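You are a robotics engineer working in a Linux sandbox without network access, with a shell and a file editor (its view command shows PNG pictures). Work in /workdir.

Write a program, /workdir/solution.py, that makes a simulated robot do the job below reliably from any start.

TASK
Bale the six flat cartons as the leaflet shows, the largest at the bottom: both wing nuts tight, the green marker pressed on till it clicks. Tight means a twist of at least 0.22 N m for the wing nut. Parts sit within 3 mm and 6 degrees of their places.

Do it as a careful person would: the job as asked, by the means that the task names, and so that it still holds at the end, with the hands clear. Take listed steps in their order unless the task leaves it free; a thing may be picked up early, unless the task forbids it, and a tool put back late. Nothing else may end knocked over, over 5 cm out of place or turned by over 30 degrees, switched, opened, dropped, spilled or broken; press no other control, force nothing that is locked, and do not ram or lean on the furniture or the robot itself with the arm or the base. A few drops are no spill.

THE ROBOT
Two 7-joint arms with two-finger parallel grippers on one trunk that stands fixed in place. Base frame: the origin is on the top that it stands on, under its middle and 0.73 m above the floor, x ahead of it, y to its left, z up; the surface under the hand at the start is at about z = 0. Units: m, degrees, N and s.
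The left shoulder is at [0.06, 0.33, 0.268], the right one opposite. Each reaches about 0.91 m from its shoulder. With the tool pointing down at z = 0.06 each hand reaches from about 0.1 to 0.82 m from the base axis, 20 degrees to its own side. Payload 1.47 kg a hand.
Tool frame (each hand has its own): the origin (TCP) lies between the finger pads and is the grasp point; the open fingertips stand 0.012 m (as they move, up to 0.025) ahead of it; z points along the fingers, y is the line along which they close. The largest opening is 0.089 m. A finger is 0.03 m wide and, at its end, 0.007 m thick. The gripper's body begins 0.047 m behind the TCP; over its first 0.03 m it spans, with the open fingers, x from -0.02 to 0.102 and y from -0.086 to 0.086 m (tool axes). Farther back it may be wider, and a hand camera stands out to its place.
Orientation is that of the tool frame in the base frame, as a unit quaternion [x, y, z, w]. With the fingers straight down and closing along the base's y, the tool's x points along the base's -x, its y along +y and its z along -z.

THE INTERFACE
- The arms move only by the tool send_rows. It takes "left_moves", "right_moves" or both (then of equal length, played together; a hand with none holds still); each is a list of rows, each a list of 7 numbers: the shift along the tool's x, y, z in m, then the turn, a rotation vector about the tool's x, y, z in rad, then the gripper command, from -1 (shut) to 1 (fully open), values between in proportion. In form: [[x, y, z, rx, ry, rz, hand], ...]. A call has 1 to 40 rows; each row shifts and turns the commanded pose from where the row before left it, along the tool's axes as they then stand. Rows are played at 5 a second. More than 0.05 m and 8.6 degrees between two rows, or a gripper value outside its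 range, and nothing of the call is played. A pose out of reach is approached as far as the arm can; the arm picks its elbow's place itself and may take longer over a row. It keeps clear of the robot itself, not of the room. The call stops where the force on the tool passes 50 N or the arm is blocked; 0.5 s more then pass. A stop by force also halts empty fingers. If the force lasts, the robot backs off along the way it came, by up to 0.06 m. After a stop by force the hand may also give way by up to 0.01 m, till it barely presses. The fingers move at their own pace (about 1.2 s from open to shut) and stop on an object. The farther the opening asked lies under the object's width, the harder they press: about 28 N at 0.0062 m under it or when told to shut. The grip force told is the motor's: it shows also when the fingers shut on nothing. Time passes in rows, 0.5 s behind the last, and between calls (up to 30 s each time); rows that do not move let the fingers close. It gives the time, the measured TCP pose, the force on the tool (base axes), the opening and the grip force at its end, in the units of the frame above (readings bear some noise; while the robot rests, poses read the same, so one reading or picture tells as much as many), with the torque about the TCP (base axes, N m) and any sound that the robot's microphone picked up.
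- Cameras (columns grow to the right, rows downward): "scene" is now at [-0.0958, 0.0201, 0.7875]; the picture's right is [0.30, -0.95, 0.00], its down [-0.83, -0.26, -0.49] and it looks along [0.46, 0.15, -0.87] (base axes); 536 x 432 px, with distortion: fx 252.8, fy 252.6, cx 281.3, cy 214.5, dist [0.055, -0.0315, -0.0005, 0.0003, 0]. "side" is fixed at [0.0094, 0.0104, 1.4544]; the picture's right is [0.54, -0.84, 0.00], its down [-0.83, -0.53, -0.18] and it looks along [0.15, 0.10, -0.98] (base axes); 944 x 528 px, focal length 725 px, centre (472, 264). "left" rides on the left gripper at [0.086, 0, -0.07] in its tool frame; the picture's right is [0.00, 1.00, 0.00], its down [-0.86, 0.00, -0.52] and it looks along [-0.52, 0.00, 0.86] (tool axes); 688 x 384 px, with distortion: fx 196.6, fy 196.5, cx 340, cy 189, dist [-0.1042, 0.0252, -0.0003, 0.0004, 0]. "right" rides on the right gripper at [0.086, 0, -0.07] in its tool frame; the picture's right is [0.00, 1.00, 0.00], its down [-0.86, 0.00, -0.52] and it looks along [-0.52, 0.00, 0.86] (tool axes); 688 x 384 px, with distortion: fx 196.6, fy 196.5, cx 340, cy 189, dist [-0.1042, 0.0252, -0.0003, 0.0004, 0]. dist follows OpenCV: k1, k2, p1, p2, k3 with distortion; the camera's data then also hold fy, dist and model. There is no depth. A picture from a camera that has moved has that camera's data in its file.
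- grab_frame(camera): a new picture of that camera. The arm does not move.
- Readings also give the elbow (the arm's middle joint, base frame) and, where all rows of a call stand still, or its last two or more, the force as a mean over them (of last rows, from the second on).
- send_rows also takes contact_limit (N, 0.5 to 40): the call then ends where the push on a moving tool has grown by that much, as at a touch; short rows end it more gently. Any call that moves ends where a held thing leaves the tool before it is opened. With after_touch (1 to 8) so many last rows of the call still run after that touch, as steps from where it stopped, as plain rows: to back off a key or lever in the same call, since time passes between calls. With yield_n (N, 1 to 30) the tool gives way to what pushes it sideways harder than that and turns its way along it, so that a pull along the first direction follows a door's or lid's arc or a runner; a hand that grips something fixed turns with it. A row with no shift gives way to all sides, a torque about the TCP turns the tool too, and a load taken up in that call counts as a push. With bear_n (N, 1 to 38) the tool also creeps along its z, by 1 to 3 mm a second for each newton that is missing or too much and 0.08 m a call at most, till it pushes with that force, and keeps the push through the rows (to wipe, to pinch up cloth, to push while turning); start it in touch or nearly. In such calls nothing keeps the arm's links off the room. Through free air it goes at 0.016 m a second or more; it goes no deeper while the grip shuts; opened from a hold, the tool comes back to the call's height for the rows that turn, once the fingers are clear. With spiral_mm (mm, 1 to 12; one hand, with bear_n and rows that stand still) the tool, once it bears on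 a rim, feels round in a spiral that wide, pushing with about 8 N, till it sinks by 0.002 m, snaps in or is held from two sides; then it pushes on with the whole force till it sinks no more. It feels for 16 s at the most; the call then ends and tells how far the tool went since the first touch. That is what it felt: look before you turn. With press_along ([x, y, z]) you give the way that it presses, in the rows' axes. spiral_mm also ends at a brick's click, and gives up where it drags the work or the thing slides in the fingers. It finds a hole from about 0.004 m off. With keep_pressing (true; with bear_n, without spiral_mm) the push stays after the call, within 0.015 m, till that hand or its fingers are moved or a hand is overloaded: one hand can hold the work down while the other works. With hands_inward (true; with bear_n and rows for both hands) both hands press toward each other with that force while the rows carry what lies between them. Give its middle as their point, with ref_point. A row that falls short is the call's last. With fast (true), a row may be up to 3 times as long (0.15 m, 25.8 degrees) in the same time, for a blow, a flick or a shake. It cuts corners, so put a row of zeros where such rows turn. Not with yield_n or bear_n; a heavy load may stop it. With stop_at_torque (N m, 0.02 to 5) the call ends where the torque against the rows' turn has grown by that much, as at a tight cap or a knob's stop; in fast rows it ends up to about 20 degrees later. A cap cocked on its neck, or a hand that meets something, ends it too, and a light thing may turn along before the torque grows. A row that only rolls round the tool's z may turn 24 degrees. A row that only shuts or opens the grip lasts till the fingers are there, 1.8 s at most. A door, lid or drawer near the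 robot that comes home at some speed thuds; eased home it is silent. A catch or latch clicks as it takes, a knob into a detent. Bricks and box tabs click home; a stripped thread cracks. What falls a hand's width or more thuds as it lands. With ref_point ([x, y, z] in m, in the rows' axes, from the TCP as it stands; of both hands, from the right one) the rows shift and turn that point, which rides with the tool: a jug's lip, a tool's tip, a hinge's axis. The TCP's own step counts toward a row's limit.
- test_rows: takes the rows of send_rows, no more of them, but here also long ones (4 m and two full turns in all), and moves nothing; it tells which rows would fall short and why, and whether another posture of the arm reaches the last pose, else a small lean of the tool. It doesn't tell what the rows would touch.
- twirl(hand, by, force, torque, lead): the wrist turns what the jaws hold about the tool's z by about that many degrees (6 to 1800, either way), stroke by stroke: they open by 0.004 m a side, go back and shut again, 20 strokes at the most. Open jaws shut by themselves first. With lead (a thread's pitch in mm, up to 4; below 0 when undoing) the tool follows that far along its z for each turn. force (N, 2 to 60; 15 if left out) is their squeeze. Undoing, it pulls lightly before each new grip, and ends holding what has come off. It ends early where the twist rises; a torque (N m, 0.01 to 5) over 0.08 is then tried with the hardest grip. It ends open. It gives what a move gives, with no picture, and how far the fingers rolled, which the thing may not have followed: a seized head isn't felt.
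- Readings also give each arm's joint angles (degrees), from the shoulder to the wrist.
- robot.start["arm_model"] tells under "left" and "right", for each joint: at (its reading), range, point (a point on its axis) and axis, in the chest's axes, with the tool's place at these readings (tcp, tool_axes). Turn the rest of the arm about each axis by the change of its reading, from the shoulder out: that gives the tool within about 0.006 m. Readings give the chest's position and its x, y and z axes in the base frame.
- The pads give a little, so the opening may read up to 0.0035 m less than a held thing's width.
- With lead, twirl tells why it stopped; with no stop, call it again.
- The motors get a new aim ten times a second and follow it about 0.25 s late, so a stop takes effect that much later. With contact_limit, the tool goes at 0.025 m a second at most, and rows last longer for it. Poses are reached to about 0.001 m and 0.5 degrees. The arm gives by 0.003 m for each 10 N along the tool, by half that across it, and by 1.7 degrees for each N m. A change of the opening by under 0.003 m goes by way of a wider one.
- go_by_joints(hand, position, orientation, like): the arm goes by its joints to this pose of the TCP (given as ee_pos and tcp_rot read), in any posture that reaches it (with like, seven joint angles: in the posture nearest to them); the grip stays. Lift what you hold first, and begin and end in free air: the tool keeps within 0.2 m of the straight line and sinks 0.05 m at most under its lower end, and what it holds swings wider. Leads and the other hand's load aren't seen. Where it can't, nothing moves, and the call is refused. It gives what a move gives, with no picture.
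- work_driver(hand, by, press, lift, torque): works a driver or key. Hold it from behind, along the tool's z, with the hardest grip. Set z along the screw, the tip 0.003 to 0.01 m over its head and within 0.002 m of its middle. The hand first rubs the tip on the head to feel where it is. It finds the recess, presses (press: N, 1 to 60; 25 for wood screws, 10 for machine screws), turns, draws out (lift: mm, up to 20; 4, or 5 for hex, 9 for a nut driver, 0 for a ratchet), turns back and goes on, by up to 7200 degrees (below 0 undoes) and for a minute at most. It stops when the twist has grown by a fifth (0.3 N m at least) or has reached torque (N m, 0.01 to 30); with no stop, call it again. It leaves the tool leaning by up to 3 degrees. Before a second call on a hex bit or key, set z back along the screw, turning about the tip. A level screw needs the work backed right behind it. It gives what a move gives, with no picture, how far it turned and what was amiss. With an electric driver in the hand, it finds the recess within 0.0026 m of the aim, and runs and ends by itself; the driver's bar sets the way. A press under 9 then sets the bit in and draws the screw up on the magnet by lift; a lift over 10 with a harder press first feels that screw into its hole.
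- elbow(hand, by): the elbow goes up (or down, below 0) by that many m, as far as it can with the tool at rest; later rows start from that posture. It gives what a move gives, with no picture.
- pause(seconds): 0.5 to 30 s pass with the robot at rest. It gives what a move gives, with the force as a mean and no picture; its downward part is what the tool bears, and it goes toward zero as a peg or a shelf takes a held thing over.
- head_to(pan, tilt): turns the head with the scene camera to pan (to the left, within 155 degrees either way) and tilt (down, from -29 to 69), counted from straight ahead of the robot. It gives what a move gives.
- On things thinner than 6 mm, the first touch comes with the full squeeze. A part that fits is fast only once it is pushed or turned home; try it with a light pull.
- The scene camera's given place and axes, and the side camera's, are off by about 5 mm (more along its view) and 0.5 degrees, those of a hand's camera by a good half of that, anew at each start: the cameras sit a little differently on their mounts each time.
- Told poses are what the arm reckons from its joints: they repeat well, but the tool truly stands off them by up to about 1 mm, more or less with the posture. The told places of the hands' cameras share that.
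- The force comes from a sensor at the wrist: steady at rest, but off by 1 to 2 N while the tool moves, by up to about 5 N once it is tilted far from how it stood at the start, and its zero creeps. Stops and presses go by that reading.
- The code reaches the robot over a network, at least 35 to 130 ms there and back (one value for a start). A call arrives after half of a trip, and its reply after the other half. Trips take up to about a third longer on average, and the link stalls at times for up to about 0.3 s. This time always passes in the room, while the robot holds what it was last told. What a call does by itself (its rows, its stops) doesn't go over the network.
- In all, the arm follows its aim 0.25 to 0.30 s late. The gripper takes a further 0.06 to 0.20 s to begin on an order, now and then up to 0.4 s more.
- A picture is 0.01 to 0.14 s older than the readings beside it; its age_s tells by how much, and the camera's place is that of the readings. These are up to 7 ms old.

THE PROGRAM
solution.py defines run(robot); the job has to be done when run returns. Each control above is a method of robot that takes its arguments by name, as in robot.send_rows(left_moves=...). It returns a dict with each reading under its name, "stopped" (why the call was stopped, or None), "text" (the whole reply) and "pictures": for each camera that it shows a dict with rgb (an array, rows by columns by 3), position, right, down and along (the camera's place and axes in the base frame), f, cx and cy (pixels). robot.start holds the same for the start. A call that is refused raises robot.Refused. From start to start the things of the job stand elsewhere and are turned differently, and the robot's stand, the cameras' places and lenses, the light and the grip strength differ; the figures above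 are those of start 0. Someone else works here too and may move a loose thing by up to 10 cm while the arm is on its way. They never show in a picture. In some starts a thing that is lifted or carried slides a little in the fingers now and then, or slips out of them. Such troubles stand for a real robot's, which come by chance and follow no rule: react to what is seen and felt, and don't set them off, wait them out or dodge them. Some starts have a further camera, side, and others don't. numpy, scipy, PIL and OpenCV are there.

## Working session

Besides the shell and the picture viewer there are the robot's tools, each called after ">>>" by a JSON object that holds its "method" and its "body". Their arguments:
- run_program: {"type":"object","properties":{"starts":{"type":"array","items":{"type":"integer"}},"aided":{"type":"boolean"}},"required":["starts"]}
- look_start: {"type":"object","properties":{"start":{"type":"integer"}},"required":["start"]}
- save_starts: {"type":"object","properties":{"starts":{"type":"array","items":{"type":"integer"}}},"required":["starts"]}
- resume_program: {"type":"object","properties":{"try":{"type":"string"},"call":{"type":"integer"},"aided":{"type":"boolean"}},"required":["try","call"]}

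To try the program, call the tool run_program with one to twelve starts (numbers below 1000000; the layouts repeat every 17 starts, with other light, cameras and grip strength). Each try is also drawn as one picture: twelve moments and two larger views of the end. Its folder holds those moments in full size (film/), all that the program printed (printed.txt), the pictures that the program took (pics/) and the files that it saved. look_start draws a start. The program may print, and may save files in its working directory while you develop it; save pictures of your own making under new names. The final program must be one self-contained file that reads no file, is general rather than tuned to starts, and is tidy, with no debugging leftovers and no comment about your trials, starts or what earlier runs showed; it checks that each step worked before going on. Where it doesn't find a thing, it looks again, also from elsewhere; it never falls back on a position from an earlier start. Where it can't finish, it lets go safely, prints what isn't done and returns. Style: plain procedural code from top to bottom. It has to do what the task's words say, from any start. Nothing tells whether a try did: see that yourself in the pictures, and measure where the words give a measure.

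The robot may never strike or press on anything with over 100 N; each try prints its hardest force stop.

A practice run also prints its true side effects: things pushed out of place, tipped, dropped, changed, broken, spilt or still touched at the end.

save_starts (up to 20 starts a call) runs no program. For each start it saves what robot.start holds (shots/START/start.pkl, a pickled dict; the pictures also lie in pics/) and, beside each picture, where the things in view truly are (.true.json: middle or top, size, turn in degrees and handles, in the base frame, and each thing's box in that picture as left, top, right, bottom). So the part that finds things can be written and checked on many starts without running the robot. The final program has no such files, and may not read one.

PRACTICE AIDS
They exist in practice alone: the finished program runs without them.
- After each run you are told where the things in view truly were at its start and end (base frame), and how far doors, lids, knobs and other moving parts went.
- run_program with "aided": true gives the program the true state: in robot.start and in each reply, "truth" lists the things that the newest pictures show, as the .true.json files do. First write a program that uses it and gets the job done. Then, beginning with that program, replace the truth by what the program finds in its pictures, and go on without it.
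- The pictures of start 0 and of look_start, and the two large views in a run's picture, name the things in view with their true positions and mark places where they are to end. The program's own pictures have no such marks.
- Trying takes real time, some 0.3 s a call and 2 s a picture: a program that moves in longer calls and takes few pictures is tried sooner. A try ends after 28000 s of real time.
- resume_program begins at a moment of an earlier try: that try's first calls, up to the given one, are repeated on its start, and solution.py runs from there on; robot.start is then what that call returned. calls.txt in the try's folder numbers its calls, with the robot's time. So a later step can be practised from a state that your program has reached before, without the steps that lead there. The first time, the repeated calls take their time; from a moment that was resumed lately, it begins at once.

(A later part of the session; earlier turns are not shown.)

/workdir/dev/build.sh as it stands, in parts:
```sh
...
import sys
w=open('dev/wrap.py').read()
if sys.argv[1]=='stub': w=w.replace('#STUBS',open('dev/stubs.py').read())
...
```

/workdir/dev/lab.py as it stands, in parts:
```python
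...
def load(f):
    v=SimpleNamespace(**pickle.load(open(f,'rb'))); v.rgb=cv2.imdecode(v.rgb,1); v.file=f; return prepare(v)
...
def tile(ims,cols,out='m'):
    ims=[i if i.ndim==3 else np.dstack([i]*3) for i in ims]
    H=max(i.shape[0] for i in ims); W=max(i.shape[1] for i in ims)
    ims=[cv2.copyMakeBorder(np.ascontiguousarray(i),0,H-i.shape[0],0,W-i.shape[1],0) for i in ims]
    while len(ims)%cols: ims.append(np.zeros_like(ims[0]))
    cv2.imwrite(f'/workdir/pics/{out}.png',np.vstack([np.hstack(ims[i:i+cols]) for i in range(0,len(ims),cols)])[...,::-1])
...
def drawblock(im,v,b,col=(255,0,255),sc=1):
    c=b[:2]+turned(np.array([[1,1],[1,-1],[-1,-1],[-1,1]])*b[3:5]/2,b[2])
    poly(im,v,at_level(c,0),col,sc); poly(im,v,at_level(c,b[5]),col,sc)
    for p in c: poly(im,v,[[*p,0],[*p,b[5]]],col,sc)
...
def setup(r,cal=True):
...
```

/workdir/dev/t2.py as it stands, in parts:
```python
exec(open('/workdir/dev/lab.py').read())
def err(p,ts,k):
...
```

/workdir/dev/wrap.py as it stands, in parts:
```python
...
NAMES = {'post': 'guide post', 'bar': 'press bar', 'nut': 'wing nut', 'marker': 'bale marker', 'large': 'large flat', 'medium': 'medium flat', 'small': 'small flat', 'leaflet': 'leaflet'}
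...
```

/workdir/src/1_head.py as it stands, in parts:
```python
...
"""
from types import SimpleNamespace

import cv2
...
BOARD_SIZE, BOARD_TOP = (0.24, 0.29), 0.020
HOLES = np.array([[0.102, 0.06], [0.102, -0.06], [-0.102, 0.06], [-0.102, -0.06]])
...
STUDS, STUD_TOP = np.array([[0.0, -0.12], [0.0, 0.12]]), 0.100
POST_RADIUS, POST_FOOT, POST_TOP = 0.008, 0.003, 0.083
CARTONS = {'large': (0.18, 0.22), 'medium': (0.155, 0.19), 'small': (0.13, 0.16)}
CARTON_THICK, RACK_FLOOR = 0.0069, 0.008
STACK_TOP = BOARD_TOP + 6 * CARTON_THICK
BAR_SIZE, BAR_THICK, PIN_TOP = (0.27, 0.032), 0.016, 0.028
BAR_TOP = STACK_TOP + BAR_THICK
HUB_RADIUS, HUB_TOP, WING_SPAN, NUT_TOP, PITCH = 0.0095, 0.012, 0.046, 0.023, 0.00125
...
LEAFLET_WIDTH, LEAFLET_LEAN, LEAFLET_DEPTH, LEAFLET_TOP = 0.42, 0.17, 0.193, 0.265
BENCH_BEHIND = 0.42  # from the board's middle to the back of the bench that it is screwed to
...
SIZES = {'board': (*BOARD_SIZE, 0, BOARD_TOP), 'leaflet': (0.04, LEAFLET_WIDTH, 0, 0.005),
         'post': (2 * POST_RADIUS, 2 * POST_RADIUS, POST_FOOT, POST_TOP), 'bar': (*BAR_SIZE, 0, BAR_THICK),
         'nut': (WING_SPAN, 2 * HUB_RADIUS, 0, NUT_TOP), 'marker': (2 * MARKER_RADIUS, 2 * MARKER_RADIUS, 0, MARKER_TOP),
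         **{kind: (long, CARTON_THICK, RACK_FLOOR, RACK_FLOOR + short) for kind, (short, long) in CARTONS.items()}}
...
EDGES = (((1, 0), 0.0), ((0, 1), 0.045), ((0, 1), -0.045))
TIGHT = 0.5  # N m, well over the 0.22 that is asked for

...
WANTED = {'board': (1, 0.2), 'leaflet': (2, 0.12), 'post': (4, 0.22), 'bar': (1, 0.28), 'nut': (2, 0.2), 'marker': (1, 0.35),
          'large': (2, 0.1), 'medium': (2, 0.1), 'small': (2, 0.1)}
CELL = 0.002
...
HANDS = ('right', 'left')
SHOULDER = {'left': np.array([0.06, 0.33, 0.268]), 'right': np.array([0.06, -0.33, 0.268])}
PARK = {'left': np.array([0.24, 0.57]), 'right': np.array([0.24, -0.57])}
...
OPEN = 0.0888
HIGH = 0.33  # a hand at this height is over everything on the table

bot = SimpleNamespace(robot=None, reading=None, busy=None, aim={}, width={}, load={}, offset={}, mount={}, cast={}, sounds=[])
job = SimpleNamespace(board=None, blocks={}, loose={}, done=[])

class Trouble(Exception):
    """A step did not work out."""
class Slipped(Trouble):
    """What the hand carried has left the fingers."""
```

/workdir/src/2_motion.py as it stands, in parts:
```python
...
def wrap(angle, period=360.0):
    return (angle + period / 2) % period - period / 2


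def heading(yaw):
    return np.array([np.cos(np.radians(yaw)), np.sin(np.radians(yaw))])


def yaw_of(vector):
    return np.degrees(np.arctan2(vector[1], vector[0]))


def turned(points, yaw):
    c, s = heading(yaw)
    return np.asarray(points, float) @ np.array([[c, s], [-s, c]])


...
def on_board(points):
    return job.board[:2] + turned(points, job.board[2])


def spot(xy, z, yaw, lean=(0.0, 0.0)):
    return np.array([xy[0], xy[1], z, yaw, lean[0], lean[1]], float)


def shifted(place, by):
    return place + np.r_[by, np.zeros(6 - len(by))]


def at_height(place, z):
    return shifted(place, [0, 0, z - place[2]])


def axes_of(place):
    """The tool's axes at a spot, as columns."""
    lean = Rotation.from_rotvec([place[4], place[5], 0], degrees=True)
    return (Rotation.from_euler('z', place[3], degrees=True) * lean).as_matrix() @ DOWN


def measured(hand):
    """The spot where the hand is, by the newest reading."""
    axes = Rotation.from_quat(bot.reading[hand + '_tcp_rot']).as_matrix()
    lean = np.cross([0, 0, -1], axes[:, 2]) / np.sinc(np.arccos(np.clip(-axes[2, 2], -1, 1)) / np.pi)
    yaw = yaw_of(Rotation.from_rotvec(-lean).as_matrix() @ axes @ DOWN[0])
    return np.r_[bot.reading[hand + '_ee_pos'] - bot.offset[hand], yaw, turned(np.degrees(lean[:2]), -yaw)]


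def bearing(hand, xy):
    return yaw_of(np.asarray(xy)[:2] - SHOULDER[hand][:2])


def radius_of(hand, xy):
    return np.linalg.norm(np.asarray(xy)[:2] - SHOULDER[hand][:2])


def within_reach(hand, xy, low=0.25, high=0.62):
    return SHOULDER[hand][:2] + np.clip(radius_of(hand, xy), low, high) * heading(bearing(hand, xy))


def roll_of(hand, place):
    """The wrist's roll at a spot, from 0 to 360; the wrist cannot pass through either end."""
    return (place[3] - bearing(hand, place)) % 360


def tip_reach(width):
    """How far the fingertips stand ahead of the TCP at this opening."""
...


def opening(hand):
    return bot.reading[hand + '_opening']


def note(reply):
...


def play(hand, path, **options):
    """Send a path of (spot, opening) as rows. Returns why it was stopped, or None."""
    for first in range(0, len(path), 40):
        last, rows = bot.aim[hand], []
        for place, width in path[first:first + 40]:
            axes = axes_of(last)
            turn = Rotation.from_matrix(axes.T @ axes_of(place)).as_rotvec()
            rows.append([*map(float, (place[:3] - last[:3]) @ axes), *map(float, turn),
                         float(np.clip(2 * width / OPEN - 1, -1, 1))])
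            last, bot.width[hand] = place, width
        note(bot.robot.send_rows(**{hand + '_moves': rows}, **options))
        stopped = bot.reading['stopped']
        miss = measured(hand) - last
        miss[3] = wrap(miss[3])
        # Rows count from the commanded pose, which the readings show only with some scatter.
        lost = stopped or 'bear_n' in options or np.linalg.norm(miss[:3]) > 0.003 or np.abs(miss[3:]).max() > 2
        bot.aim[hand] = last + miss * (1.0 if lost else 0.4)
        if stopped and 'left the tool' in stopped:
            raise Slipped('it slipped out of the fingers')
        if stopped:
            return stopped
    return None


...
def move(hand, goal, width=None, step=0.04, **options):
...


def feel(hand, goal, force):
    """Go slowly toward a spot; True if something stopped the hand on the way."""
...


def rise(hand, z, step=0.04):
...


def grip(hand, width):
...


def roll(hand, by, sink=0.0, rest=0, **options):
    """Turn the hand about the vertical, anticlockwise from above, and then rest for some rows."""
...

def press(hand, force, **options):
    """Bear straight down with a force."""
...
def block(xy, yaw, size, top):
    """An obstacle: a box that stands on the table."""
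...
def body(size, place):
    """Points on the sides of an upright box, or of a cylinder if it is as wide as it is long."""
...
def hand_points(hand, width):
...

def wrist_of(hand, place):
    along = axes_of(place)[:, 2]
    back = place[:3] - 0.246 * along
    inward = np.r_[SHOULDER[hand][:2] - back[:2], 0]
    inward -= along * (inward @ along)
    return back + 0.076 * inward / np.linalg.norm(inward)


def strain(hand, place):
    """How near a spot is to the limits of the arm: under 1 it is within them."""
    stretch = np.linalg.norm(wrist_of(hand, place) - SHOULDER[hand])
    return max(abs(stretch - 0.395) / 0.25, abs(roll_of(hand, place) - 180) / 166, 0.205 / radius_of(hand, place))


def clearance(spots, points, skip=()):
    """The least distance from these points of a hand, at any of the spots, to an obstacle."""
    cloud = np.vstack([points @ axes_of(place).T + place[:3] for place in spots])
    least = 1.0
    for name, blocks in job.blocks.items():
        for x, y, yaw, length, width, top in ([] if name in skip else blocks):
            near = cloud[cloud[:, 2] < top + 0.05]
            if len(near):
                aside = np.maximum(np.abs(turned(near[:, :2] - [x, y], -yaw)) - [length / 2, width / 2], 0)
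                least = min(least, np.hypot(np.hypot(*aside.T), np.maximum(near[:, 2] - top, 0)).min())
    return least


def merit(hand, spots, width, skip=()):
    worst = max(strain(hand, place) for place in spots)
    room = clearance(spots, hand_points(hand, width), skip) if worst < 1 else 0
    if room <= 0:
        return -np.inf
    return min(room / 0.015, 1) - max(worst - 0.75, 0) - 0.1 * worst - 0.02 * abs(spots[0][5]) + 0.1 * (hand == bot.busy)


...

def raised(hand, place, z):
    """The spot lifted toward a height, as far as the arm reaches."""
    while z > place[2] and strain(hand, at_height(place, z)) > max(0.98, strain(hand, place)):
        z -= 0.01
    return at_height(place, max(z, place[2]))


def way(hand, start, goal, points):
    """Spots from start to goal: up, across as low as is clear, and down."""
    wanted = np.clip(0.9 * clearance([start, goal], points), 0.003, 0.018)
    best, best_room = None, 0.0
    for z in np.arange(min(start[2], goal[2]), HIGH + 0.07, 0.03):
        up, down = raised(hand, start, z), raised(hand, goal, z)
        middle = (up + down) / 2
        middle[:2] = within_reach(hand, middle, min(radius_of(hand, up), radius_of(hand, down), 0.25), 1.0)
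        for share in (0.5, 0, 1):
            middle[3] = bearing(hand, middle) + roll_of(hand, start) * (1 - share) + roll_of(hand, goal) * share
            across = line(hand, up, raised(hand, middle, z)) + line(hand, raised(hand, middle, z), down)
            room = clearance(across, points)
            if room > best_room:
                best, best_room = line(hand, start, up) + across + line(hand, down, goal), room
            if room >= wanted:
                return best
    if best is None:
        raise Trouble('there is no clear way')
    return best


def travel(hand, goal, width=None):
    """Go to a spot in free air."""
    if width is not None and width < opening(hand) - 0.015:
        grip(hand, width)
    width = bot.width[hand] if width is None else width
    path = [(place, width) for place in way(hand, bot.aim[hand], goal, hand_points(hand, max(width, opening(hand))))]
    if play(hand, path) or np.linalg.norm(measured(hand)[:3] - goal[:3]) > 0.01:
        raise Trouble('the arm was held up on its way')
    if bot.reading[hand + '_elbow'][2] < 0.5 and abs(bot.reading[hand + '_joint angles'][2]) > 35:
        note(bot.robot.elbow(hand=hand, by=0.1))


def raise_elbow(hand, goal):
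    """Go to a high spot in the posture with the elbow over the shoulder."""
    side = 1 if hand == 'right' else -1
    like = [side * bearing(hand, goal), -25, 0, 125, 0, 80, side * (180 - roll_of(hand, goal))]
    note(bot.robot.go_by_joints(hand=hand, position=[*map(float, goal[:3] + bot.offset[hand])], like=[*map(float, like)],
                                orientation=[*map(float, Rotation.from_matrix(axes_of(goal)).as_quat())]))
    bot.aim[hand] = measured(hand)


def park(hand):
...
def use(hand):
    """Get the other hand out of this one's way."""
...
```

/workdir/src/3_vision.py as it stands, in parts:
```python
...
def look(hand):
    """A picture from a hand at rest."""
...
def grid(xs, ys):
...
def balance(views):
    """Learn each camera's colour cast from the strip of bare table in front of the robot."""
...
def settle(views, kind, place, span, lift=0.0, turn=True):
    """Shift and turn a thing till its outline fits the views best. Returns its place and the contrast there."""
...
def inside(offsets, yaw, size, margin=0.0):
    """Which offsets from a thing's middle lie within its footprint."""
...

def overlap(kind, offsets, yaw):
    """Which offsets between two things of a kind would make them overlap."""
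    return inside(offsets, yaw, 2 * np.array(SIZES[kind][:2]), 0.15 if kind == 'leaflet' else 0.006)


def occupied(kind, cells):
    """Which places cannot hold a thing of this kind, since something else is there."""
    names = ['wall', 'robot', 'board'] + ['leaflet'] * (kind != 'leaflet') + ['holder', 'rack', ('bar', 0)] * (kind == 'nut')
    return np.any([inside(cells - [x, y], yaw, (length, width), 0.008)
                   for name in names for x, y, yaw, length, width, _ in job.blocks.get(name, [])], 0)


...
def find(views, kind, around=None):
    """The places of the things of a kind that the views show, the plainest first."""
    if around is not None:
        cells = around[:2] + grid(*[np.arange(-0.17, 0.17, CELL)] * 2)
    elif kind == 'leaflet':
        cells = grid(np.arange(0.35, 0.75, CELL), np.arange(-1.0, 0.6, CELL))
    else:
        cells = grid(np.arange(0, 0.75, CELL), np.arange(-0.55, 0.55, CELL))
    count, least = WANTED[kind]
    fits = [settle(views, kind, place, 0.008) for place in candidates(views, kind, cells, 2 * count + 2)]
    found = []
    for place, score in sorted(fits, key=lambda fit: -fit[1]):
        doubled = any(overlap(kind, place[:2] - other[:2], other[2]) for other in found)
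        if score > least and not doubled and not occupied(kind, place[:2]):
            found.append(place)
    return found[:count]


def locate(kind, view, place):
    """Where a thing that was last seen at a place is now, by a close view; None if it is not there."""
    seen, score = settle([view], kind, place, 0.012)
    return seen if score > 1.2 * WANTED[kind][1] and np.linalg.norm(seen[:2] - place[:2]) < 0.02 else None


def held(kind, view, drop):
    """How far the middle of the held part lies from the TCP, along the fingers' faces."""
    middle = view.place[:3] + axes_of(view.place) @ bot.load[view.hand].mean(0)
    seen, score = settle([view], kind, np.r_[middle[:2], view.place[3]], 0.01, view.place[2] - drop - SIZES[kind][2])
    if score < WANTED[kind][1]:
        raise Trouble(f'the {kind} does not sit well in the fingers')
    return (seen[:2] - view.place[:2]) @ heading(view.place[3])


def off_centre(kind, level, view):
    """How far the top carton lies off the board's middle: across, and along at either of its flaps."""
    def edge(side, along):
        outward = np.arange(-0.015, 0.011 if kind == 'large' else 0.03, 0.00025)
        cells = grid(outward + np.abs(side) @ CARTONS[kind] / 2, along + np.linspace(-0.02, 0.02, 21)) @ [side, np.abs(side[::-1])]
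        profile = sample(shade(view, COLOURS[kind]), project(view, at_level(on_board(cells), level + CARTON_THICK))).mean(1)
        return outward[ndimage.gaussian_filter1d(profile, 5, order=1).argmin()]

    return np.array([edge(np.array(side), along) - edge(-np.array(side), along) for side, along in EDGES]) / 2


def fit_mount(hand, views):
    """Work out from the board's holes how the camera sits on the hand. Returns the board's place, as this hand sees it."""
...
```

```bash
cd /workdir && python - <<'E'
s=open('src/3_vision.py').read()
s=s.replace('''def overlap(kind, offsets, yaw):
    """Which offsets between two things of a kind would make them overlap."""
    return inside(offsets, yaw, 2 * np.array(SIZES[kind][:2]), 0.15 if kind == 'leaflet' else 0.006)
''','''def overlap(kind, offsets, yaw, margin=0.006):
    """Which offsets between two things of a kind would make them overlap."""
    return inside(offsets, yaw, 2 * np.array(SIZES[kind][:2]), margin)
''')
s=s.replace("doubled = any(overlap(kind, place[:2] - other[:2], other[2]) for other in found)","doubled = any(overlap(kind, place[:2] - other[:2], other[2], 0.15 if kind == 'leaflet' else 0.006) for other in found)")
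s=s.replace("cells = grid(np.arange(0.35, 0.75, CELL), np.arange(-1.0, 0.6, CELL))","cells = job.board[:2] + grid(np.arange(0.06, BENCH_BEHIND - 0.14, CELL), np.arange(-1.1, 0.4, CELL))")
s=s.replace("names = ['wall', 'robot', 'board'] +","names = ['wall', 'robot', 'board', 'bare'] +")
a=s.index("def locate("); b=s.index("def off_centre(")
s=s[:a]+'''def locate(kind, view, place):
    """Where a thing that was last seen at a place is now, by a close view; None if it is not there."""
    seen, score = settle([view], kind, place, 0.012)
    return seen if score > 1.2 * WANTED[kind][1] else None


def held(kind, view, drop):
    """How far the middle of the held part lies from the TCP, along the fingers' faces."""
    middle = view.place[:3] + axes_of(view.place) @ bot.load[view.hand].mean(0)
    seen, score = settle([view], kind, np.r_[middle[:2], view.place[3]], 0.01, view.place[2] - drop - SIZES[kind][2])
    return ((seen if score > WANTED[kind][1] else middle)[:2] - view.place[:2]) @ heading(view.place[3])


'''+s[b:]
open('src/3_vision.py','w').write(s)

s=open('src/2_motion.py').read()
a=s.index("def play("); b=s.index("        stopped = bot.reading['stopped']")
s=s[:a]+'''def rows_for(hand, path):
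    """The rows that lead a hand along a path of (spot, opening)."""
    last, rows = bot.aim[hand], []
    for place, width in path:
        axes = axes_of(last)
        turn = Rotation.from_matrix(axes.T @ axes_of(place)).as_rotvec()
        rows.append(np.r_[(place[:3] - last[:3]) @ axes, turn, np.clip(2 * width / OPEN - 1, -1, 1)].tolist())
        last = place
    return {hand + '_moves': rows}


def play(hand, path, **options):
    """Follow a path of (spot, opening). Returns why the hand was stopped, or None."""
    for first in range(0, len(path), 40):
        note(bot.robot.send_rows(**rows_for(hand, path[first:first + 40]), **options))
        last, bot.width[hand] = path[first:first + 40][-1]
'''+s[b:]
a=s.index("def wrist_of("); b=s.index("def clearance(")
s=s[:a]+'''def strain(hand, place):
    """How near a spot is to the limits of the arm: under 1 it is within them."""
    along = axes_of(place)[:, 2]
    back = place[:3] - 0.246 * along
    inward = np.r_[SHOULDER[hand][:2] - back[:2], 0]
    inward -= along * (inward @ along)
    stretch = np.linalg.norm(back + 0.076 * inward / np.linalg.norm(inward) - SHOULDER[hand])
    cramp = max((0.205 if side == hand else 0.17) / radius_of(side, back) for side in HANDS)
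    return max(abs(stretch - 0.395) / 0.25, abs(roll_of(hand, place) - 180) / 166, cramp)


'''+s[b:]
a=s.index("def merit("); b=s.index("def raised(")
s=s[:a]+'''def merit(option):
    """More for room around the hand, less for strain and for a lean."""
    worst = max(strain(option.hand, place) for place in option.spots)
    room = clearance(option.spots, hand_points(option.hand, option.width), option.skip) if worst < 1 else 0
    if room <= 0:
        return -np.inf
    return min(room / 0.015, 1) - max(worst - 0.75, 0) - 0.1 * worst - 0.02 * abs(option.spots[0][5]) + 0.1 * (option.hand == bot.busy)


'''+s[b:]
s=s.replace('''    """Spots from start to goal: up, across as low as is clear, and down."""''','''    """Spots from start to goal: up, across as low as is clear, and down. None if there is no clear way."""''')
s=s.replace('''    if best is None:
        raise Trouble('there is no clear way')
''','')
a=s.index("def travel("); b=s.index("def raise_elbow(")
s=s[:a]+'''def in_reach(hand, spots):
    path = [(place, bot.width[hand]) for place in spots[::-1][::len(spots) // 40 + 1][::-1]]
    return 'every row is in reach' in bot.robot.test_rows(**rows_for(hand, path))['text']


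def way_to(hand, goal, width):
    """The way to a spot for a hand that first narrows its fingers, if they are to be narrower."""
    if hand not in bot.load and width < opening(hand) - 0.015:
        grip(hand, width)
    return way(hand, bot.aim[hand], goal, hand_points(hand, max(width, opening(hand))))


def follow(hand, spots, width):
    if spots is None:
        raise Trouble('there is no clear way for the hand')
    stopped = play(hand, [(place, 0 if hand in bot.load else width) for place in spots])
    if stopped or np.linalg.norm(measured(hand)[:3] - spots[-1][:3]) > 0.01:
        raise Trouble('the arm was held up on its way')
    if bot.reading[hand + '_elbow'][2] < 0.5 and abs(bot.reading[hand + '_joint angles'][2]) > 35:
        note(bot.robot.elbow(hand=hand, by=0.1))


def travel(hand, goal, width=None):
    """Go to a spot in free air."""
    width = bot.width[hand] if width is None else width
    follow(hand, way_to(hand, goal, width), width)


def approach(options):
    """Go to the first spot of the best option that the arm can follow to its end. Returns that option."""
    scores = np.array([merit(option) for option in options])
    for index in np.argsort(-scores)[:np.sum(scores > -np.inf)]:
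        hand, spots, width, _ = options[index]
        use(hand)
        path = way_to(hand, spots[0], width)
        if path is not None and in_reach(hand, path + spots[1:]):
            follow(hand, path, width)
            return options[index]
    raise Trouble('no hand can get there')


'''+s[b:]
open('src/2_motion.py','w').write(s)

s=open('src/1_head.py').read()
s=s.replace("from types import SimpleNamespace\n","from collections import namedtuple\nfrom types import SimpleNamespace\n")
s=s.replace("width={}, load={}, offset={}","width={}, load={}, origin=None, offset={}")
s=s.replace("job = SimpleNamespace(board=None, blocks={}, loose={}, done=[])","""job = SimpleNamespace(board=None, blocks={}, loose={}, left={})

# A way to do something: the hand, the spots it goes through, its opening, and the obstacles it means to touch.
Option = namedtuple('Option', 'hand spots width skip', defaults=[()])""")
open('src/1_head.py','w').write(s)
E
cat > src/4_steps.py <<'E'
# ---------------------------------------------------------------- getting to know the table

def remember(kind, places):
    """Note where the loose things of a kind lie; they are obstacles too."""
    job.loose[kind] = list(places)
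    for index in range(WANTED[kind][0]):
        job.blocks[kind, index] = [block(place, place[2], SIZES[kind][:2], SIZES[kind][3]) for place in places[index:index + 1]]


def fix_board(board):
    job.board = np.asarray(board, float)
    job.blocks['board'] = [block(board, board[2], BOARD_SIZE, BOARD_TOP)]
    job.blocks['studs'] = [block(xy, 0, (0.008, 0.008), STUD_TOP) for xy in on_board(STUDS)]
    job.blocks['wall'] = [block(on_board([BENCH_BEHIND + 0.1, 0]), board[2], (0.2, 3), 1.0)]


def views_from(hand, yaw, stations):
    use(hand)
    views = []
    for xy in stations:
        travel(hand, spot(within_reach(hand, xy, low=0.22), HIGH, yaw), OPEN)
        views.append(look(hand))
    return views


def table_views(shift):
    """Pictures of the whole table from high up."""
    return (views_from('right', -90, grid([0.35], [-0.27, -0.07, 0.13])[0] + shift)
            + views_from('left', 90, grid([0.35], [0.22, 0.44])[0] + shift))


def rack_views(shift):
    """Pictures along the cartons that stand to the left of the board, if any are still there."""
    if not any(job.left[kind] for kind in CARTONS):
        return []
    return views_from('left', 180, on_board(grid([-0.03], [0.37, 0.29, 0.21])[0]) + shift / 4)


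def take_stock(table, rack):
    """Find the leaflets and every part that is still to be fitted."""
    leaflets = find(table, 'leaflet')
    if leaflets:
        job.blocks['leaflet'] = [
            block(place[:2] + (LEAFLET_DEPTH + share * LEAFLET_LEAN - SIZES['leaflet'][0]) / 2 * heading(place[2]), place[2],
                  (LEAFLET_DEPTH - share * LEAFLET_LEAN, LEAFLET_WIDTH), (share + 1 / 6) * LEAFLET_TOP)
            for place in leaflets for share in np.arange(6) / 6]
    for kind, count in job.left.items():
        views, around = (rack, on_board([0, 0.3])) if kind in CARTONS else (table, None)
        remember(kind, find(views, kind, around)[:count] if count else [])
        stand, size, top = ('rack', (0.11, 0.05), RACK_TOP) if kind in CARTONS else ('holder', (0.044, 0.044), HOLDER_TOP)
        if count == WANTED[kind][0] and kind in ('post', *CARTONS):
            job.blocks[stand] += [block(place, place[2], size, top) for place in job.loose[kind]]


def calibrate(hand, views):
    """Learn from the board how this hand's camera is mounted. Returns the board's place, as this hand sees it."""
    use(hand)
    touch = spot(within_reach(hand, job.board, high=0.7), BOARD_TOP + tip_reach(0), bearing(hand, job.board) + 180)
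    travel(hand, raised(hand, touch, HIGH), 0)
    move(hand, shifted(touch, [0, 0, 0.012]))
    if not feel(hand, shifted(touch, [0, 0, -0.012]), 3):
        raise Trouble('the board is not where it was seen')
    bot.offset[hand] = np.array([0, 0, measured(hand)[2] - touch[2]])
    bot.aim[hand] = measured(hand)
    views = [view for view in views if view.hand == hand]
    for wrist, aside in ((45, (0, 0.04)), (135, (-0.04, 0)), (225, (0, -0.04)), (315, (0.02, 0))):
        xy = within_reach(hand, job.board[:2] + aside, high=0.66)
        rise(hand, 0.17)
        travel(hand, spot(xy, 0.17, bearing(hand, xy) + wrist), OPEN)
        views.append(look(hand))
    move(hand, raised(hand, bot.aim[hand], HIGH))
    return fit_mount(hand, views)


SHIFTS = np.array([[0, 0], [0.12, 0.06], [-0.07, -0.08]])


def get_ready():
    """Find the board, calibrate both hands on it and find the parts."""
    for hand in HANDS:
        raise_elbow(hand, spot(PARK[hand], HIGH, bearing(hand, PARK[hand]) + 180))
    table = []
    for shift in SHIFTS:
        table += table_views(shift)
        balance(table)
        boards = find(table, 'board')
        if boards:
            break
    else:
        raise Trouble('the board was not found')
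    fix_board(boards[0])
    rack = rack_views(SHIFTS[0])
    boards = {hand: calibrate(hand, table + rack) for hand in HANDS[::-1]}
    fix_board(np.mean(list(boards.values()), 0))
    for hand in HANDS:
        bot.offset[hand][:2] = boards[hand][:2] - job.board[:2]
        bot.aim[hand] = measured(hand)
    take_stock(table, rack)
    if 'leaflet' not in job.blocks or any(len(job.loose[kind]) < count for kind, count in job.left.items()):
        take_stock(table + table_views(SHIFTS[1]), rack + rack_views(SHIFTS[1]))


def search(kind):
    """Look the table over anew, and from elsewhere too while a thing of this kind is missing."""
    table, rack = [], []
    for shift in SHIFTS:
        table += table_views(shift)
        rack += rack_views(shift)
        take_stock(table, rack)
        if len(job.loose[kind]) == job.left[kind]:
            return
        job.blocks['bare'] = []
    if not job.loose[kind]:
        raise Trouble(f'the {NAMES[kind]} was not found')


# ---------------------------------------------------------------- taking and fitting parts

EVERY_WAY = range(0, 360, 15)
LEANS = ((0, 0.0), (20, 0.003), (-20, 0.003))


def grasps(kind, place):
    """The ways to take a thing, as (spot, opening)."""
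    both_ways = (place[2], place[2] + 180)
    if kind == 'post':
        return [(spot(place, 0.060 + higher, yaw, (0, lean)), 0.032) for yaw in EVERY_WAY for lean, higher in LEANS]
    if kind == 'marker':
        return [(spot(place, 0.029 + higher, yaw, (0, lean)), 0.042) for yaw in EVERY_WAY for lean, higher in LEANS]
    if kind == 'nut':
        return [(spot(place, 0.028 + higher, yaw + off, (0, lean)), 0.036)
                for yaw in both_ways for off in (0, -18, 18) for lean, higher in LEANS]
    if kind == 'bar':
        return [(spot(place[:2] - off * heading(yaw), 0.028, yaw), width)
                for yaw in both_ways for off in (0.02, 0.032) for width in (0.05, 0.041)]
    return [(spot(place, RACK_FLOOR + CARTONS[kind][0] - 0.001, yaw), 0.028) for yaw in both_ways]


def holds(hand, kind):
    return -0.004 < opening(hand) - SIZES[kind][1] < 0.003


def take(kind, goals):
    """Pick up a thing with a hand that also reaches one of the goals. Returns the hand and the grasp's height."""
    hands = [hand for hand in HANDS if any(strain(hand, goal) < 1 for goal in goals)]
    for attempt in range(8):
        if not job.loose[kind]:
            search(kind)
        hand, (hover, grasp), width, ((_, index),) = approach([
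            Option(hand, [shifted(grasp, [0, 0, 0.07]), grasp], width, [(kind, index)])
            for index, place in enumerate(job.loose[kind]) for hand in hands for grasp, width in grasps(kind, place)])
        others = list(job.loose[kind])
        place = others.pop(index)
        seen = locate(kind, look(hand), place)
        if seen is None:
            job.blocks['bare'].append(block(place, 0, (0.002, 0.002), 0))
            search(kind)
            continue
        remember(kind, [seen] + others)
        turn = wrap(seen[2] - place[2], 180)
        if np.linalg.norm(seen[:2] - place[:2]) > 0.006 or abs(turn) > 5:
            continue
        grasp = spot(seen[:2] + turned(grasp[:2] - place[:2], turn), grasp[2], grasp[3] + turn, grasp[4:])
        move(hand, shifted(grasp, [0, 0, 0.045]))
        if not feel(hand, grasp, 5):
            height = measured(hand)[2]
            grip(hand, 0)
            if holds(hand, kind):
                remember(kind, others)
                bot.load[hand], bot.origin = (body(SIZES[kind], seen) - grasp[:3]) @ axes_of(grasp), grasp
                return hand, height
        grip(hand, width)
        rise(hand, hover[2])
    raise Trouble(f'the {NAMES[kind]} could not be picked up')


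def let_go(hand):
    grip(hand, opening(hand) + 0.018)
    bot.load.clear()
    rise(hand, bot.aim[hand][2] + 0.05)


def put_back(hand):
    """Set the held part down where it was taken from."""
    rise(hand, bot.aim[hand][2] + 0.04, step=0.01)
    travel(hand, shifted(bot.origin, [0, 0, 0.07]))
    feel(hand, shifted(bot.origin, [0, 0, -0.003]), 4)
    let_go(hand)


def fit(hand, kind, target, yaws, drop, rim, seat):
    """Carry the held part over its target and lower it past the rim to the seat.

    drop is how far the part's underside is below the TCP.
    """
    lean = bot.aim[hand][4:]
    overs = [spot(target, rim + drop + 0.025, yaw, lean) for yaw in yaws]
    over = approach([Option(hand, [over], opening(hand)) for over in overs]).spots[0]
    middle = held(kind, look(hand), drop)
    for count, nudge in enumerate(np.array([[0, 0], [0, 0], [3, 0], [-3, 0], [0, 3], [0, -3], [6, 0], [-6, 0]]) / 1000):
        if not holds(hand, kind):
            raise Slipped(f'the {NAMES[kind]} is no longer in the fingers')
        goal = spot(target + turned(nudge - [middle, 0], over[3]), rim + drop, over[3], lean)
        halfway = goal[2] - (rim - seat) / 2
        move(hand, shifted(goal, [0, 0, 0.008]))
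        feel(hand, at_height(goal, seat + drop - 0.006), 3)
        if measured(hand)[2] > goal[2] - 0.002 and count == 0:
            drop, before = max(drop, measured(hand)[2] - rim), middle
            middle = held(kind, look(hand), drop)
            if abs(middle - before) > 0.0015:
                rise(hand, rim + drop + 0.008)
                continue
        if measured(hand)[2] > seat + drop + 0.003:
            press(hand, 8, spiral_mm=4)
        if measured(hand)[2] < halfway:
            return
        rise(hand, rim + drop + 0.008)
        middle = held(kind, look(hand), drop)
    raise Trouble(f'the {NAMES[kind]} does not go on')


def set_post(hole):
    hand, height = take('post', [spot(hole, 0.11, yaw) for yaw in EVERY_WAY])
    rise(hand, height + 0.04, step=0.015)
    fit(hand, 'post', hole, EVERY_WAY, height - POST_FOOT, BOARD_TOP, POST_FOOT)
    let_go(hand)
    seen = locate('post', look(hand), np.r_[hole, 0])
    if seen is None or np.linalg.norm(seen[:2] - hole) > 0.005:
        raise Trouble('the post does not stand in its hole')
    job.blocks['posts'].append(block(hole, 0, (0.014, 0.014), POST_TOP))


def laying_spot(kind, level, yaw, slope, pitch, width, bite, ahead):
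    """The hand's spot when a carton stands on its near edge and its far edge lies on the lower finger."""
    short = CARTONS[kind][0]
    out = np.r_[heading(job.board[2]), 0]
    up = np.array([0, 0, 1.0])
    (cos_s, sin_s), (cos_p, sin_p) = heading(slope), heading(pitch)
    edge = np.r_[job.board[:2], level] + out * (ahead - short / 2) + short * (out * cos_s + up * sin_s)
    tcp = edge + (up * cos_p - out * sin_p) * width / 2 + (out * cos_p + up * sin_p) * (tip_reach(width) - bite)
    return spot(tcp, tcp[2], yaw, (90 - pitch) * heading(job.board[2] + 90 - yaw))


def lay_carton(kind, level):
    """Stand a carton on the pile by its near edge and lower its far edge on the opening fingers."""
    short, long = CARTONS[kind]
    ahead = 0.005 if kind == 'large' else 0.012
    stands = [laying_spot(kind, level, job.board[2] + side, 50, 50, CARTON_THICK, 0.026, ahead) for side in (90, -90)]
    hand, height = take(kind, stands)
    stand = min(stands, key=lambda place: strain(hand, place))
    rise(hand, height + 0.06, step=0.02)
    travel(hand, shifted(stand, [*0.02 * heading(job.board[2]), 0.11]))
    if not holds(hand, kind):
        raise Slipped('the carton is no longer in the fingers')
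    for aside in (0, 0.005, -0.005, 0.01, -0.01):
        shift = aside * heading(job.board[2] + 90)
        move(hand, shifted(stand, [*(shift + 0.008 * heading(job.board[2])), 0.06]))
        feel(hand, shifted(stand, [*shift, 0.0005]), 4)
        if measured(hand)[2] < stand[2] + 0.012:
            break
    else:
        raise Trouble('the carton does not go down between the studs')
    last_slope, path = np.degrees(np.arcsin(0.021 / short)), []
    for share in np.arange(1, 17) / 16:
        width = CARTON_THICK + (0.085 - CARTON_THICK) * min(1, 1.15 * share)
        place = laying_spot(kind, level, stand[3], 50 + (last_slope - 50) * share, 50 + 13 * share ** 1.5, width,
                            0.026 - 0.006 * share, ahead - 0.005 * share)
        path.append((shifted(place, shift), width))
    bot.load.clear()
    play(hand, path)
    move(hand, shifted(bot.aim[hand], -0.035 * axes_of(bot.aim[hand])[:, 2]), step=0.005)
    rise(hand, 0.15)


def push_edge(kind, level, side, along, further):
    """Push a carton's edge in to its line with the shut fingers; side is the edge's outward normal on the board."""
    inner = side * (np.array(CARTONS[kind]) / 2 + 0.0065 - further) + along * np.abs(side[::-1])
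    ends, z = on_board([inner + 0.02 * side, inner]), level + 0.002 + tip_reach(0)
    hand, (_, outer, inner), _, _ = approach([
        Option(hand, [spot(ends[0], z + 0.016, yaw), spot(ends[0], z, yaw), spot(ends[1], z, yaw)], 0, ['board', 'pile'])
        for yaw in job.board[2] + yaw_of(side) + np.array([90, -90]) for hand in HANDS])
    if not feel(hand, outer, 3):
        feel(hand, inner, 5)
        move(hand, shifted(bot.aim[hand], 0.2 * (outer - inner)[:2]))
    rise(hand, z + 0.03)


def view_of_pile():
    over = spot(on_board([-0.04, 0]), 0.21, job.board[2] + 180)
    return look(approach([Option(hand, [spot(within_reach(hand, over, high=0.7), 0.21, over[3])], OPEN) for hand in HANDS]).hand)


def square_carton(kind, level):
    """Push the top carton to the middle of the board, till a picture shows it there."""
    trim, pushed = np.zeros(len(EDGES)), np.zeros(len(EDGES), bool)
    for allowed in (0.001, 0.0016, 0.0016, 0.002, 0.0025):
        off = off_centre(kind, level, view_of_pile())
        across, lengthwise, askew = off[0], off[1:].mean(), np.degrees((off[1] - off[2]) / (EDGES[1][1] - EDGES[2][1]))
        wrong = np.array([abs(across) > allowed] + [abs(lengthwise) > max(allowed, 0.0015) or abs(askew) > 3] * 2)
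        if not wrong.any():
            return
        trim += (off * pushed * wrong).clip(-0.002, 0.002)
        pushed = wrong & (np.abs(off) > 0.001)
        for index in np.flatnonzero(pushed):
            side, along = EDGES[index]
            push_edge(kind, level, np.sign(off[index]) * np.array(side), along, np.sign(off[index]) * trim[index])
    raise Trouble(f'a {NAMES[kind]} does not lie in the middle')


def set_bar():
    yaws = job.board[2] + np.array([90, -90])
    hand, drop = take('bar', [spot(job.board, 0.15, yaw) for yaw in yaws])
    rise(hand, drop + 0.03, step=0.01)
    fit(hand, 'bar', job.board[:2], yaws, drop, STUD_TOP, STACK_TOP)
    let_go(hand)
    job.blocks['bale'] = [block(job.board, job.board[2] + 90, BAR_SIZE, BAR_TOP), block(job.board, 0, (0.008, 0.008), STACK_TOP + PIN_TOP)]


def twist(hand):
    return bot.reading[hand + '_moment'][2]


def screw(hand, start, to_tight):
    """Turn a nut down by half turns, from the spot where its wings lie between the fingers.

    It stops just short of the bar, or goes on till it is tight. Returns the spot to go on from.
    """
    lowest = BAR_TOP + 0.028
    for stroke in range(30):
        if not to_tight and start[2] < lowest + 0.002:
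            return start
        move(hand, start, 0.062)
        slack = twist(hand)
        grip(hand, 0)
        if not holds(hand, 'nut'):
            raise Trouble('the wing nut is not between the fingers')
        if roll(hand, -180, PITCH / 2, stop_at_torque=0.25):
            while roll_of(hand, bot.aim[hand]) > 20 and twist(hand) - slack < TIGHT:
                roll(hand, -5, rest=4)
            if twist(hand) - slack >= TIGHT:
                grip(hand, 0.062)
                return None
        grip(hand, 0.062)
        start = spot(start, max(start[2] - PITCH / 2, lowest), bot.aim[hand][3] + 180)
    raise Trouble('a wing nut does not get tight')


def start_nut(stud):
    """Put a nut on a stud and catch its thread. Returns the hand and the spot to go on from."""
    hand, drop = take('nut', [spot(stud, 0.15, yaw) for yaw in EVERY_WAY])
    rise(hand, drop + 0.03, step=0.015)
    fit(hand, 'nut', stud, bearing(hand, stud) + np.array([290, 260, 110, 80]), drop, STUD_TOP, BAR_TOP + 0.008)
    bot.load.clear()
    start = spot(stud, BAR_TOP + 0.008 + 0.028, bot.aim[hand][3] + 180 * (roll_of(hand, bot.aim[hand]) < 180))
    for stroke in range(2):
        grip(hand, 0.062)
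        move(hand, start)
        grip(hand, 0)
        roll(hand, -180, bear_n=4)
    grip(hand, 0.062)
    job.blocks['bale'].append(block(stud, 0, (WING_SPAN, WING_SPAN), STUD_TOP + 0.01))
    return hand, shifted(start, [0, 0, -PITCH])


def set_marker():
    hand, drop = take('marker', [spot(job.board, 0.15, yaw) for yaw in EVERY_WAY])
    rise(hand, drop + 0.03, step=0.015)
    bot.sounds.clear()
    fit(hand, 'marker', job.board[:2], EVERY_WAY, drop, STACK_TOP + PIN_TOP, BAR_TOP)
    for force in (8, 12, 16):
        if not bot.sounds:
            press(hand, force)
    let_go(hand)
    if not bot.sounds:
        raise Trouble('the marker did not click')


def with_part(kind, step, *arguments):
    """Do a step that fits one part, and do it anew if the part slips away or does not go on."""
    for attempt in range(4):
        try:
            result = step(*arguments)
            job.left[kind] -= 1
            return result
        except Trouble as trouble:
            print(f'Trying again: {trouble}.')
            free_hands(kind)
            search(kind)
    raise Trouble(f'the {NAMES[kind]} could not be fitted')


def free_hands(kind):
    for hand in list(bot.load):
        if holds(hand, kind):
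            put_back(hand)
    bot.load.clear()
    rise(bot.busy, 0.16)


def bale():
    get_ready()
    for hole in sorted(on_board(HOLES), key=lambda hole: radius_of('left', hole)):
        with_part('post', set_post, hole)
    for count, kind in enumerate(['large', 'large', 'medium', 'medium', 'small', 'small']):
        level = BOARD_TOP + count * CARTON_THICK
        with_part(kind, lay_carton, kind, level)
        job.blocks['pile'] = [block(job.board, job.board[2], CARTONS['large'], level + CARTON_THICK)]
        square_carton(kind, level)
    with_part('bar', set_bar)
    first, second = on_board(STUDS)
    first_hand, resume = with_part('nut', start_nut, first)
    resume = screw(first_hand, resume, False)
    rise(first_hand, 0.16)
    hand, start = with_part('nut', start_nut, second)
    screw(hand, start, True)
    rise(hand, 0.16)
    if resume is not None:
        use(first_hand)
        travel(first_hand, at_height(resume, 0.15), 0.062)
        screw(first_hand, resume, True)
        rise(first_hand, 0.16)
    with_part('marker', set_marker)


def run(robot):
    bot.robot, bot.reading = robot, robot.start
    for hand in HANDS:
        bot.offset[hand], bot.mount[hand] = np.zeros(3), np.zeros(6)
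        bot.aim[hand], bot.width[hand] = measured(hand), opening(hand)
    job.left = {kind: WANTED[kind][0] for kind in ('post', *CARTONS, 'bar', 'nut', 'marker')}
    job.blocks = {'holder': [], 'rack': [], 'posts': [], 'bare': [],
                  'robot': [block(xy, 0, (0.09, 0.09), 0.3) for xy in (*SHOULDER.values(), (0, 0))]
                  + [block(xy, 0, (0.11, 0.11), 0.015) for xy in SHOULDER.values()]}
    try:
        bale()
    except (Trouble, robot.Refused) as trouble:
        print('Not finished:', trouble)
        raise
    for hand in HANDS:
        park(hand)
E
python - <<'E'
import json,glob
d=json.load(open(glob.glob('/workdir/shots/0/pics/*scene*.true.json')[0])); d=d['things'] if isinstance(d,dict) else d
print(sorted(set(t['name'] for t in d)))
E
```

```text
['bale marker', 'guide post', 'large flat carton', 'leaflet', 'medium flat carton', 'press bar', 'small flat carton', 'wing nut']
```

```bash
cd /workdir && python - <<'E'
s=open('src/1_head.py').read()
s=s.replace("CARTON_THICK, RACK_FLOOR = 0.0069, 0.008","CARTON_THICK, RACK_FLOOR, RACK_TOP, HOLDER_TOP = 0.0069, 0.008, 0.06, 0.022")
s=s.replace("TIGHT = 0.5","""NAMES = {'post': 'guide post', 'bar': 'press bar', 'nut': 'wing nut', 'marker': 'marker', **{kind: kind + ' carton' for kind in CARTONS}}
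TIGHT = 0.5""")
open('src/1_head.py','w').write(s)
for f in ('dev/wrap.py','dev/lab.py','dev/dry.py'):
    s=open(f).read().replace('NAMES','TNAMES'); open(f,'w').write(s)
E
cat > dev/v6.py <<'E'
exec(open('/workdir/dev/lab.py').read())
r='/workdir/runs/025_start2'; vs,rk,tr,B,bs=setup(r); ims=[]
for v in views(r,'048_')+views(r,'039_'):
    im=cv2.resize(v.rgb,None,fx=1.5,fy=1.5,interpolation=cv2.INTER_CUBIC)
    drawblock(im,v,block(B[:2]+[0,.289],0,(.11,.166+.05),RACK_TOP),sc=1.5); ims.append(im)
tile(ims,2)
E
python dev/v6.py
```

```text
(no output)
```

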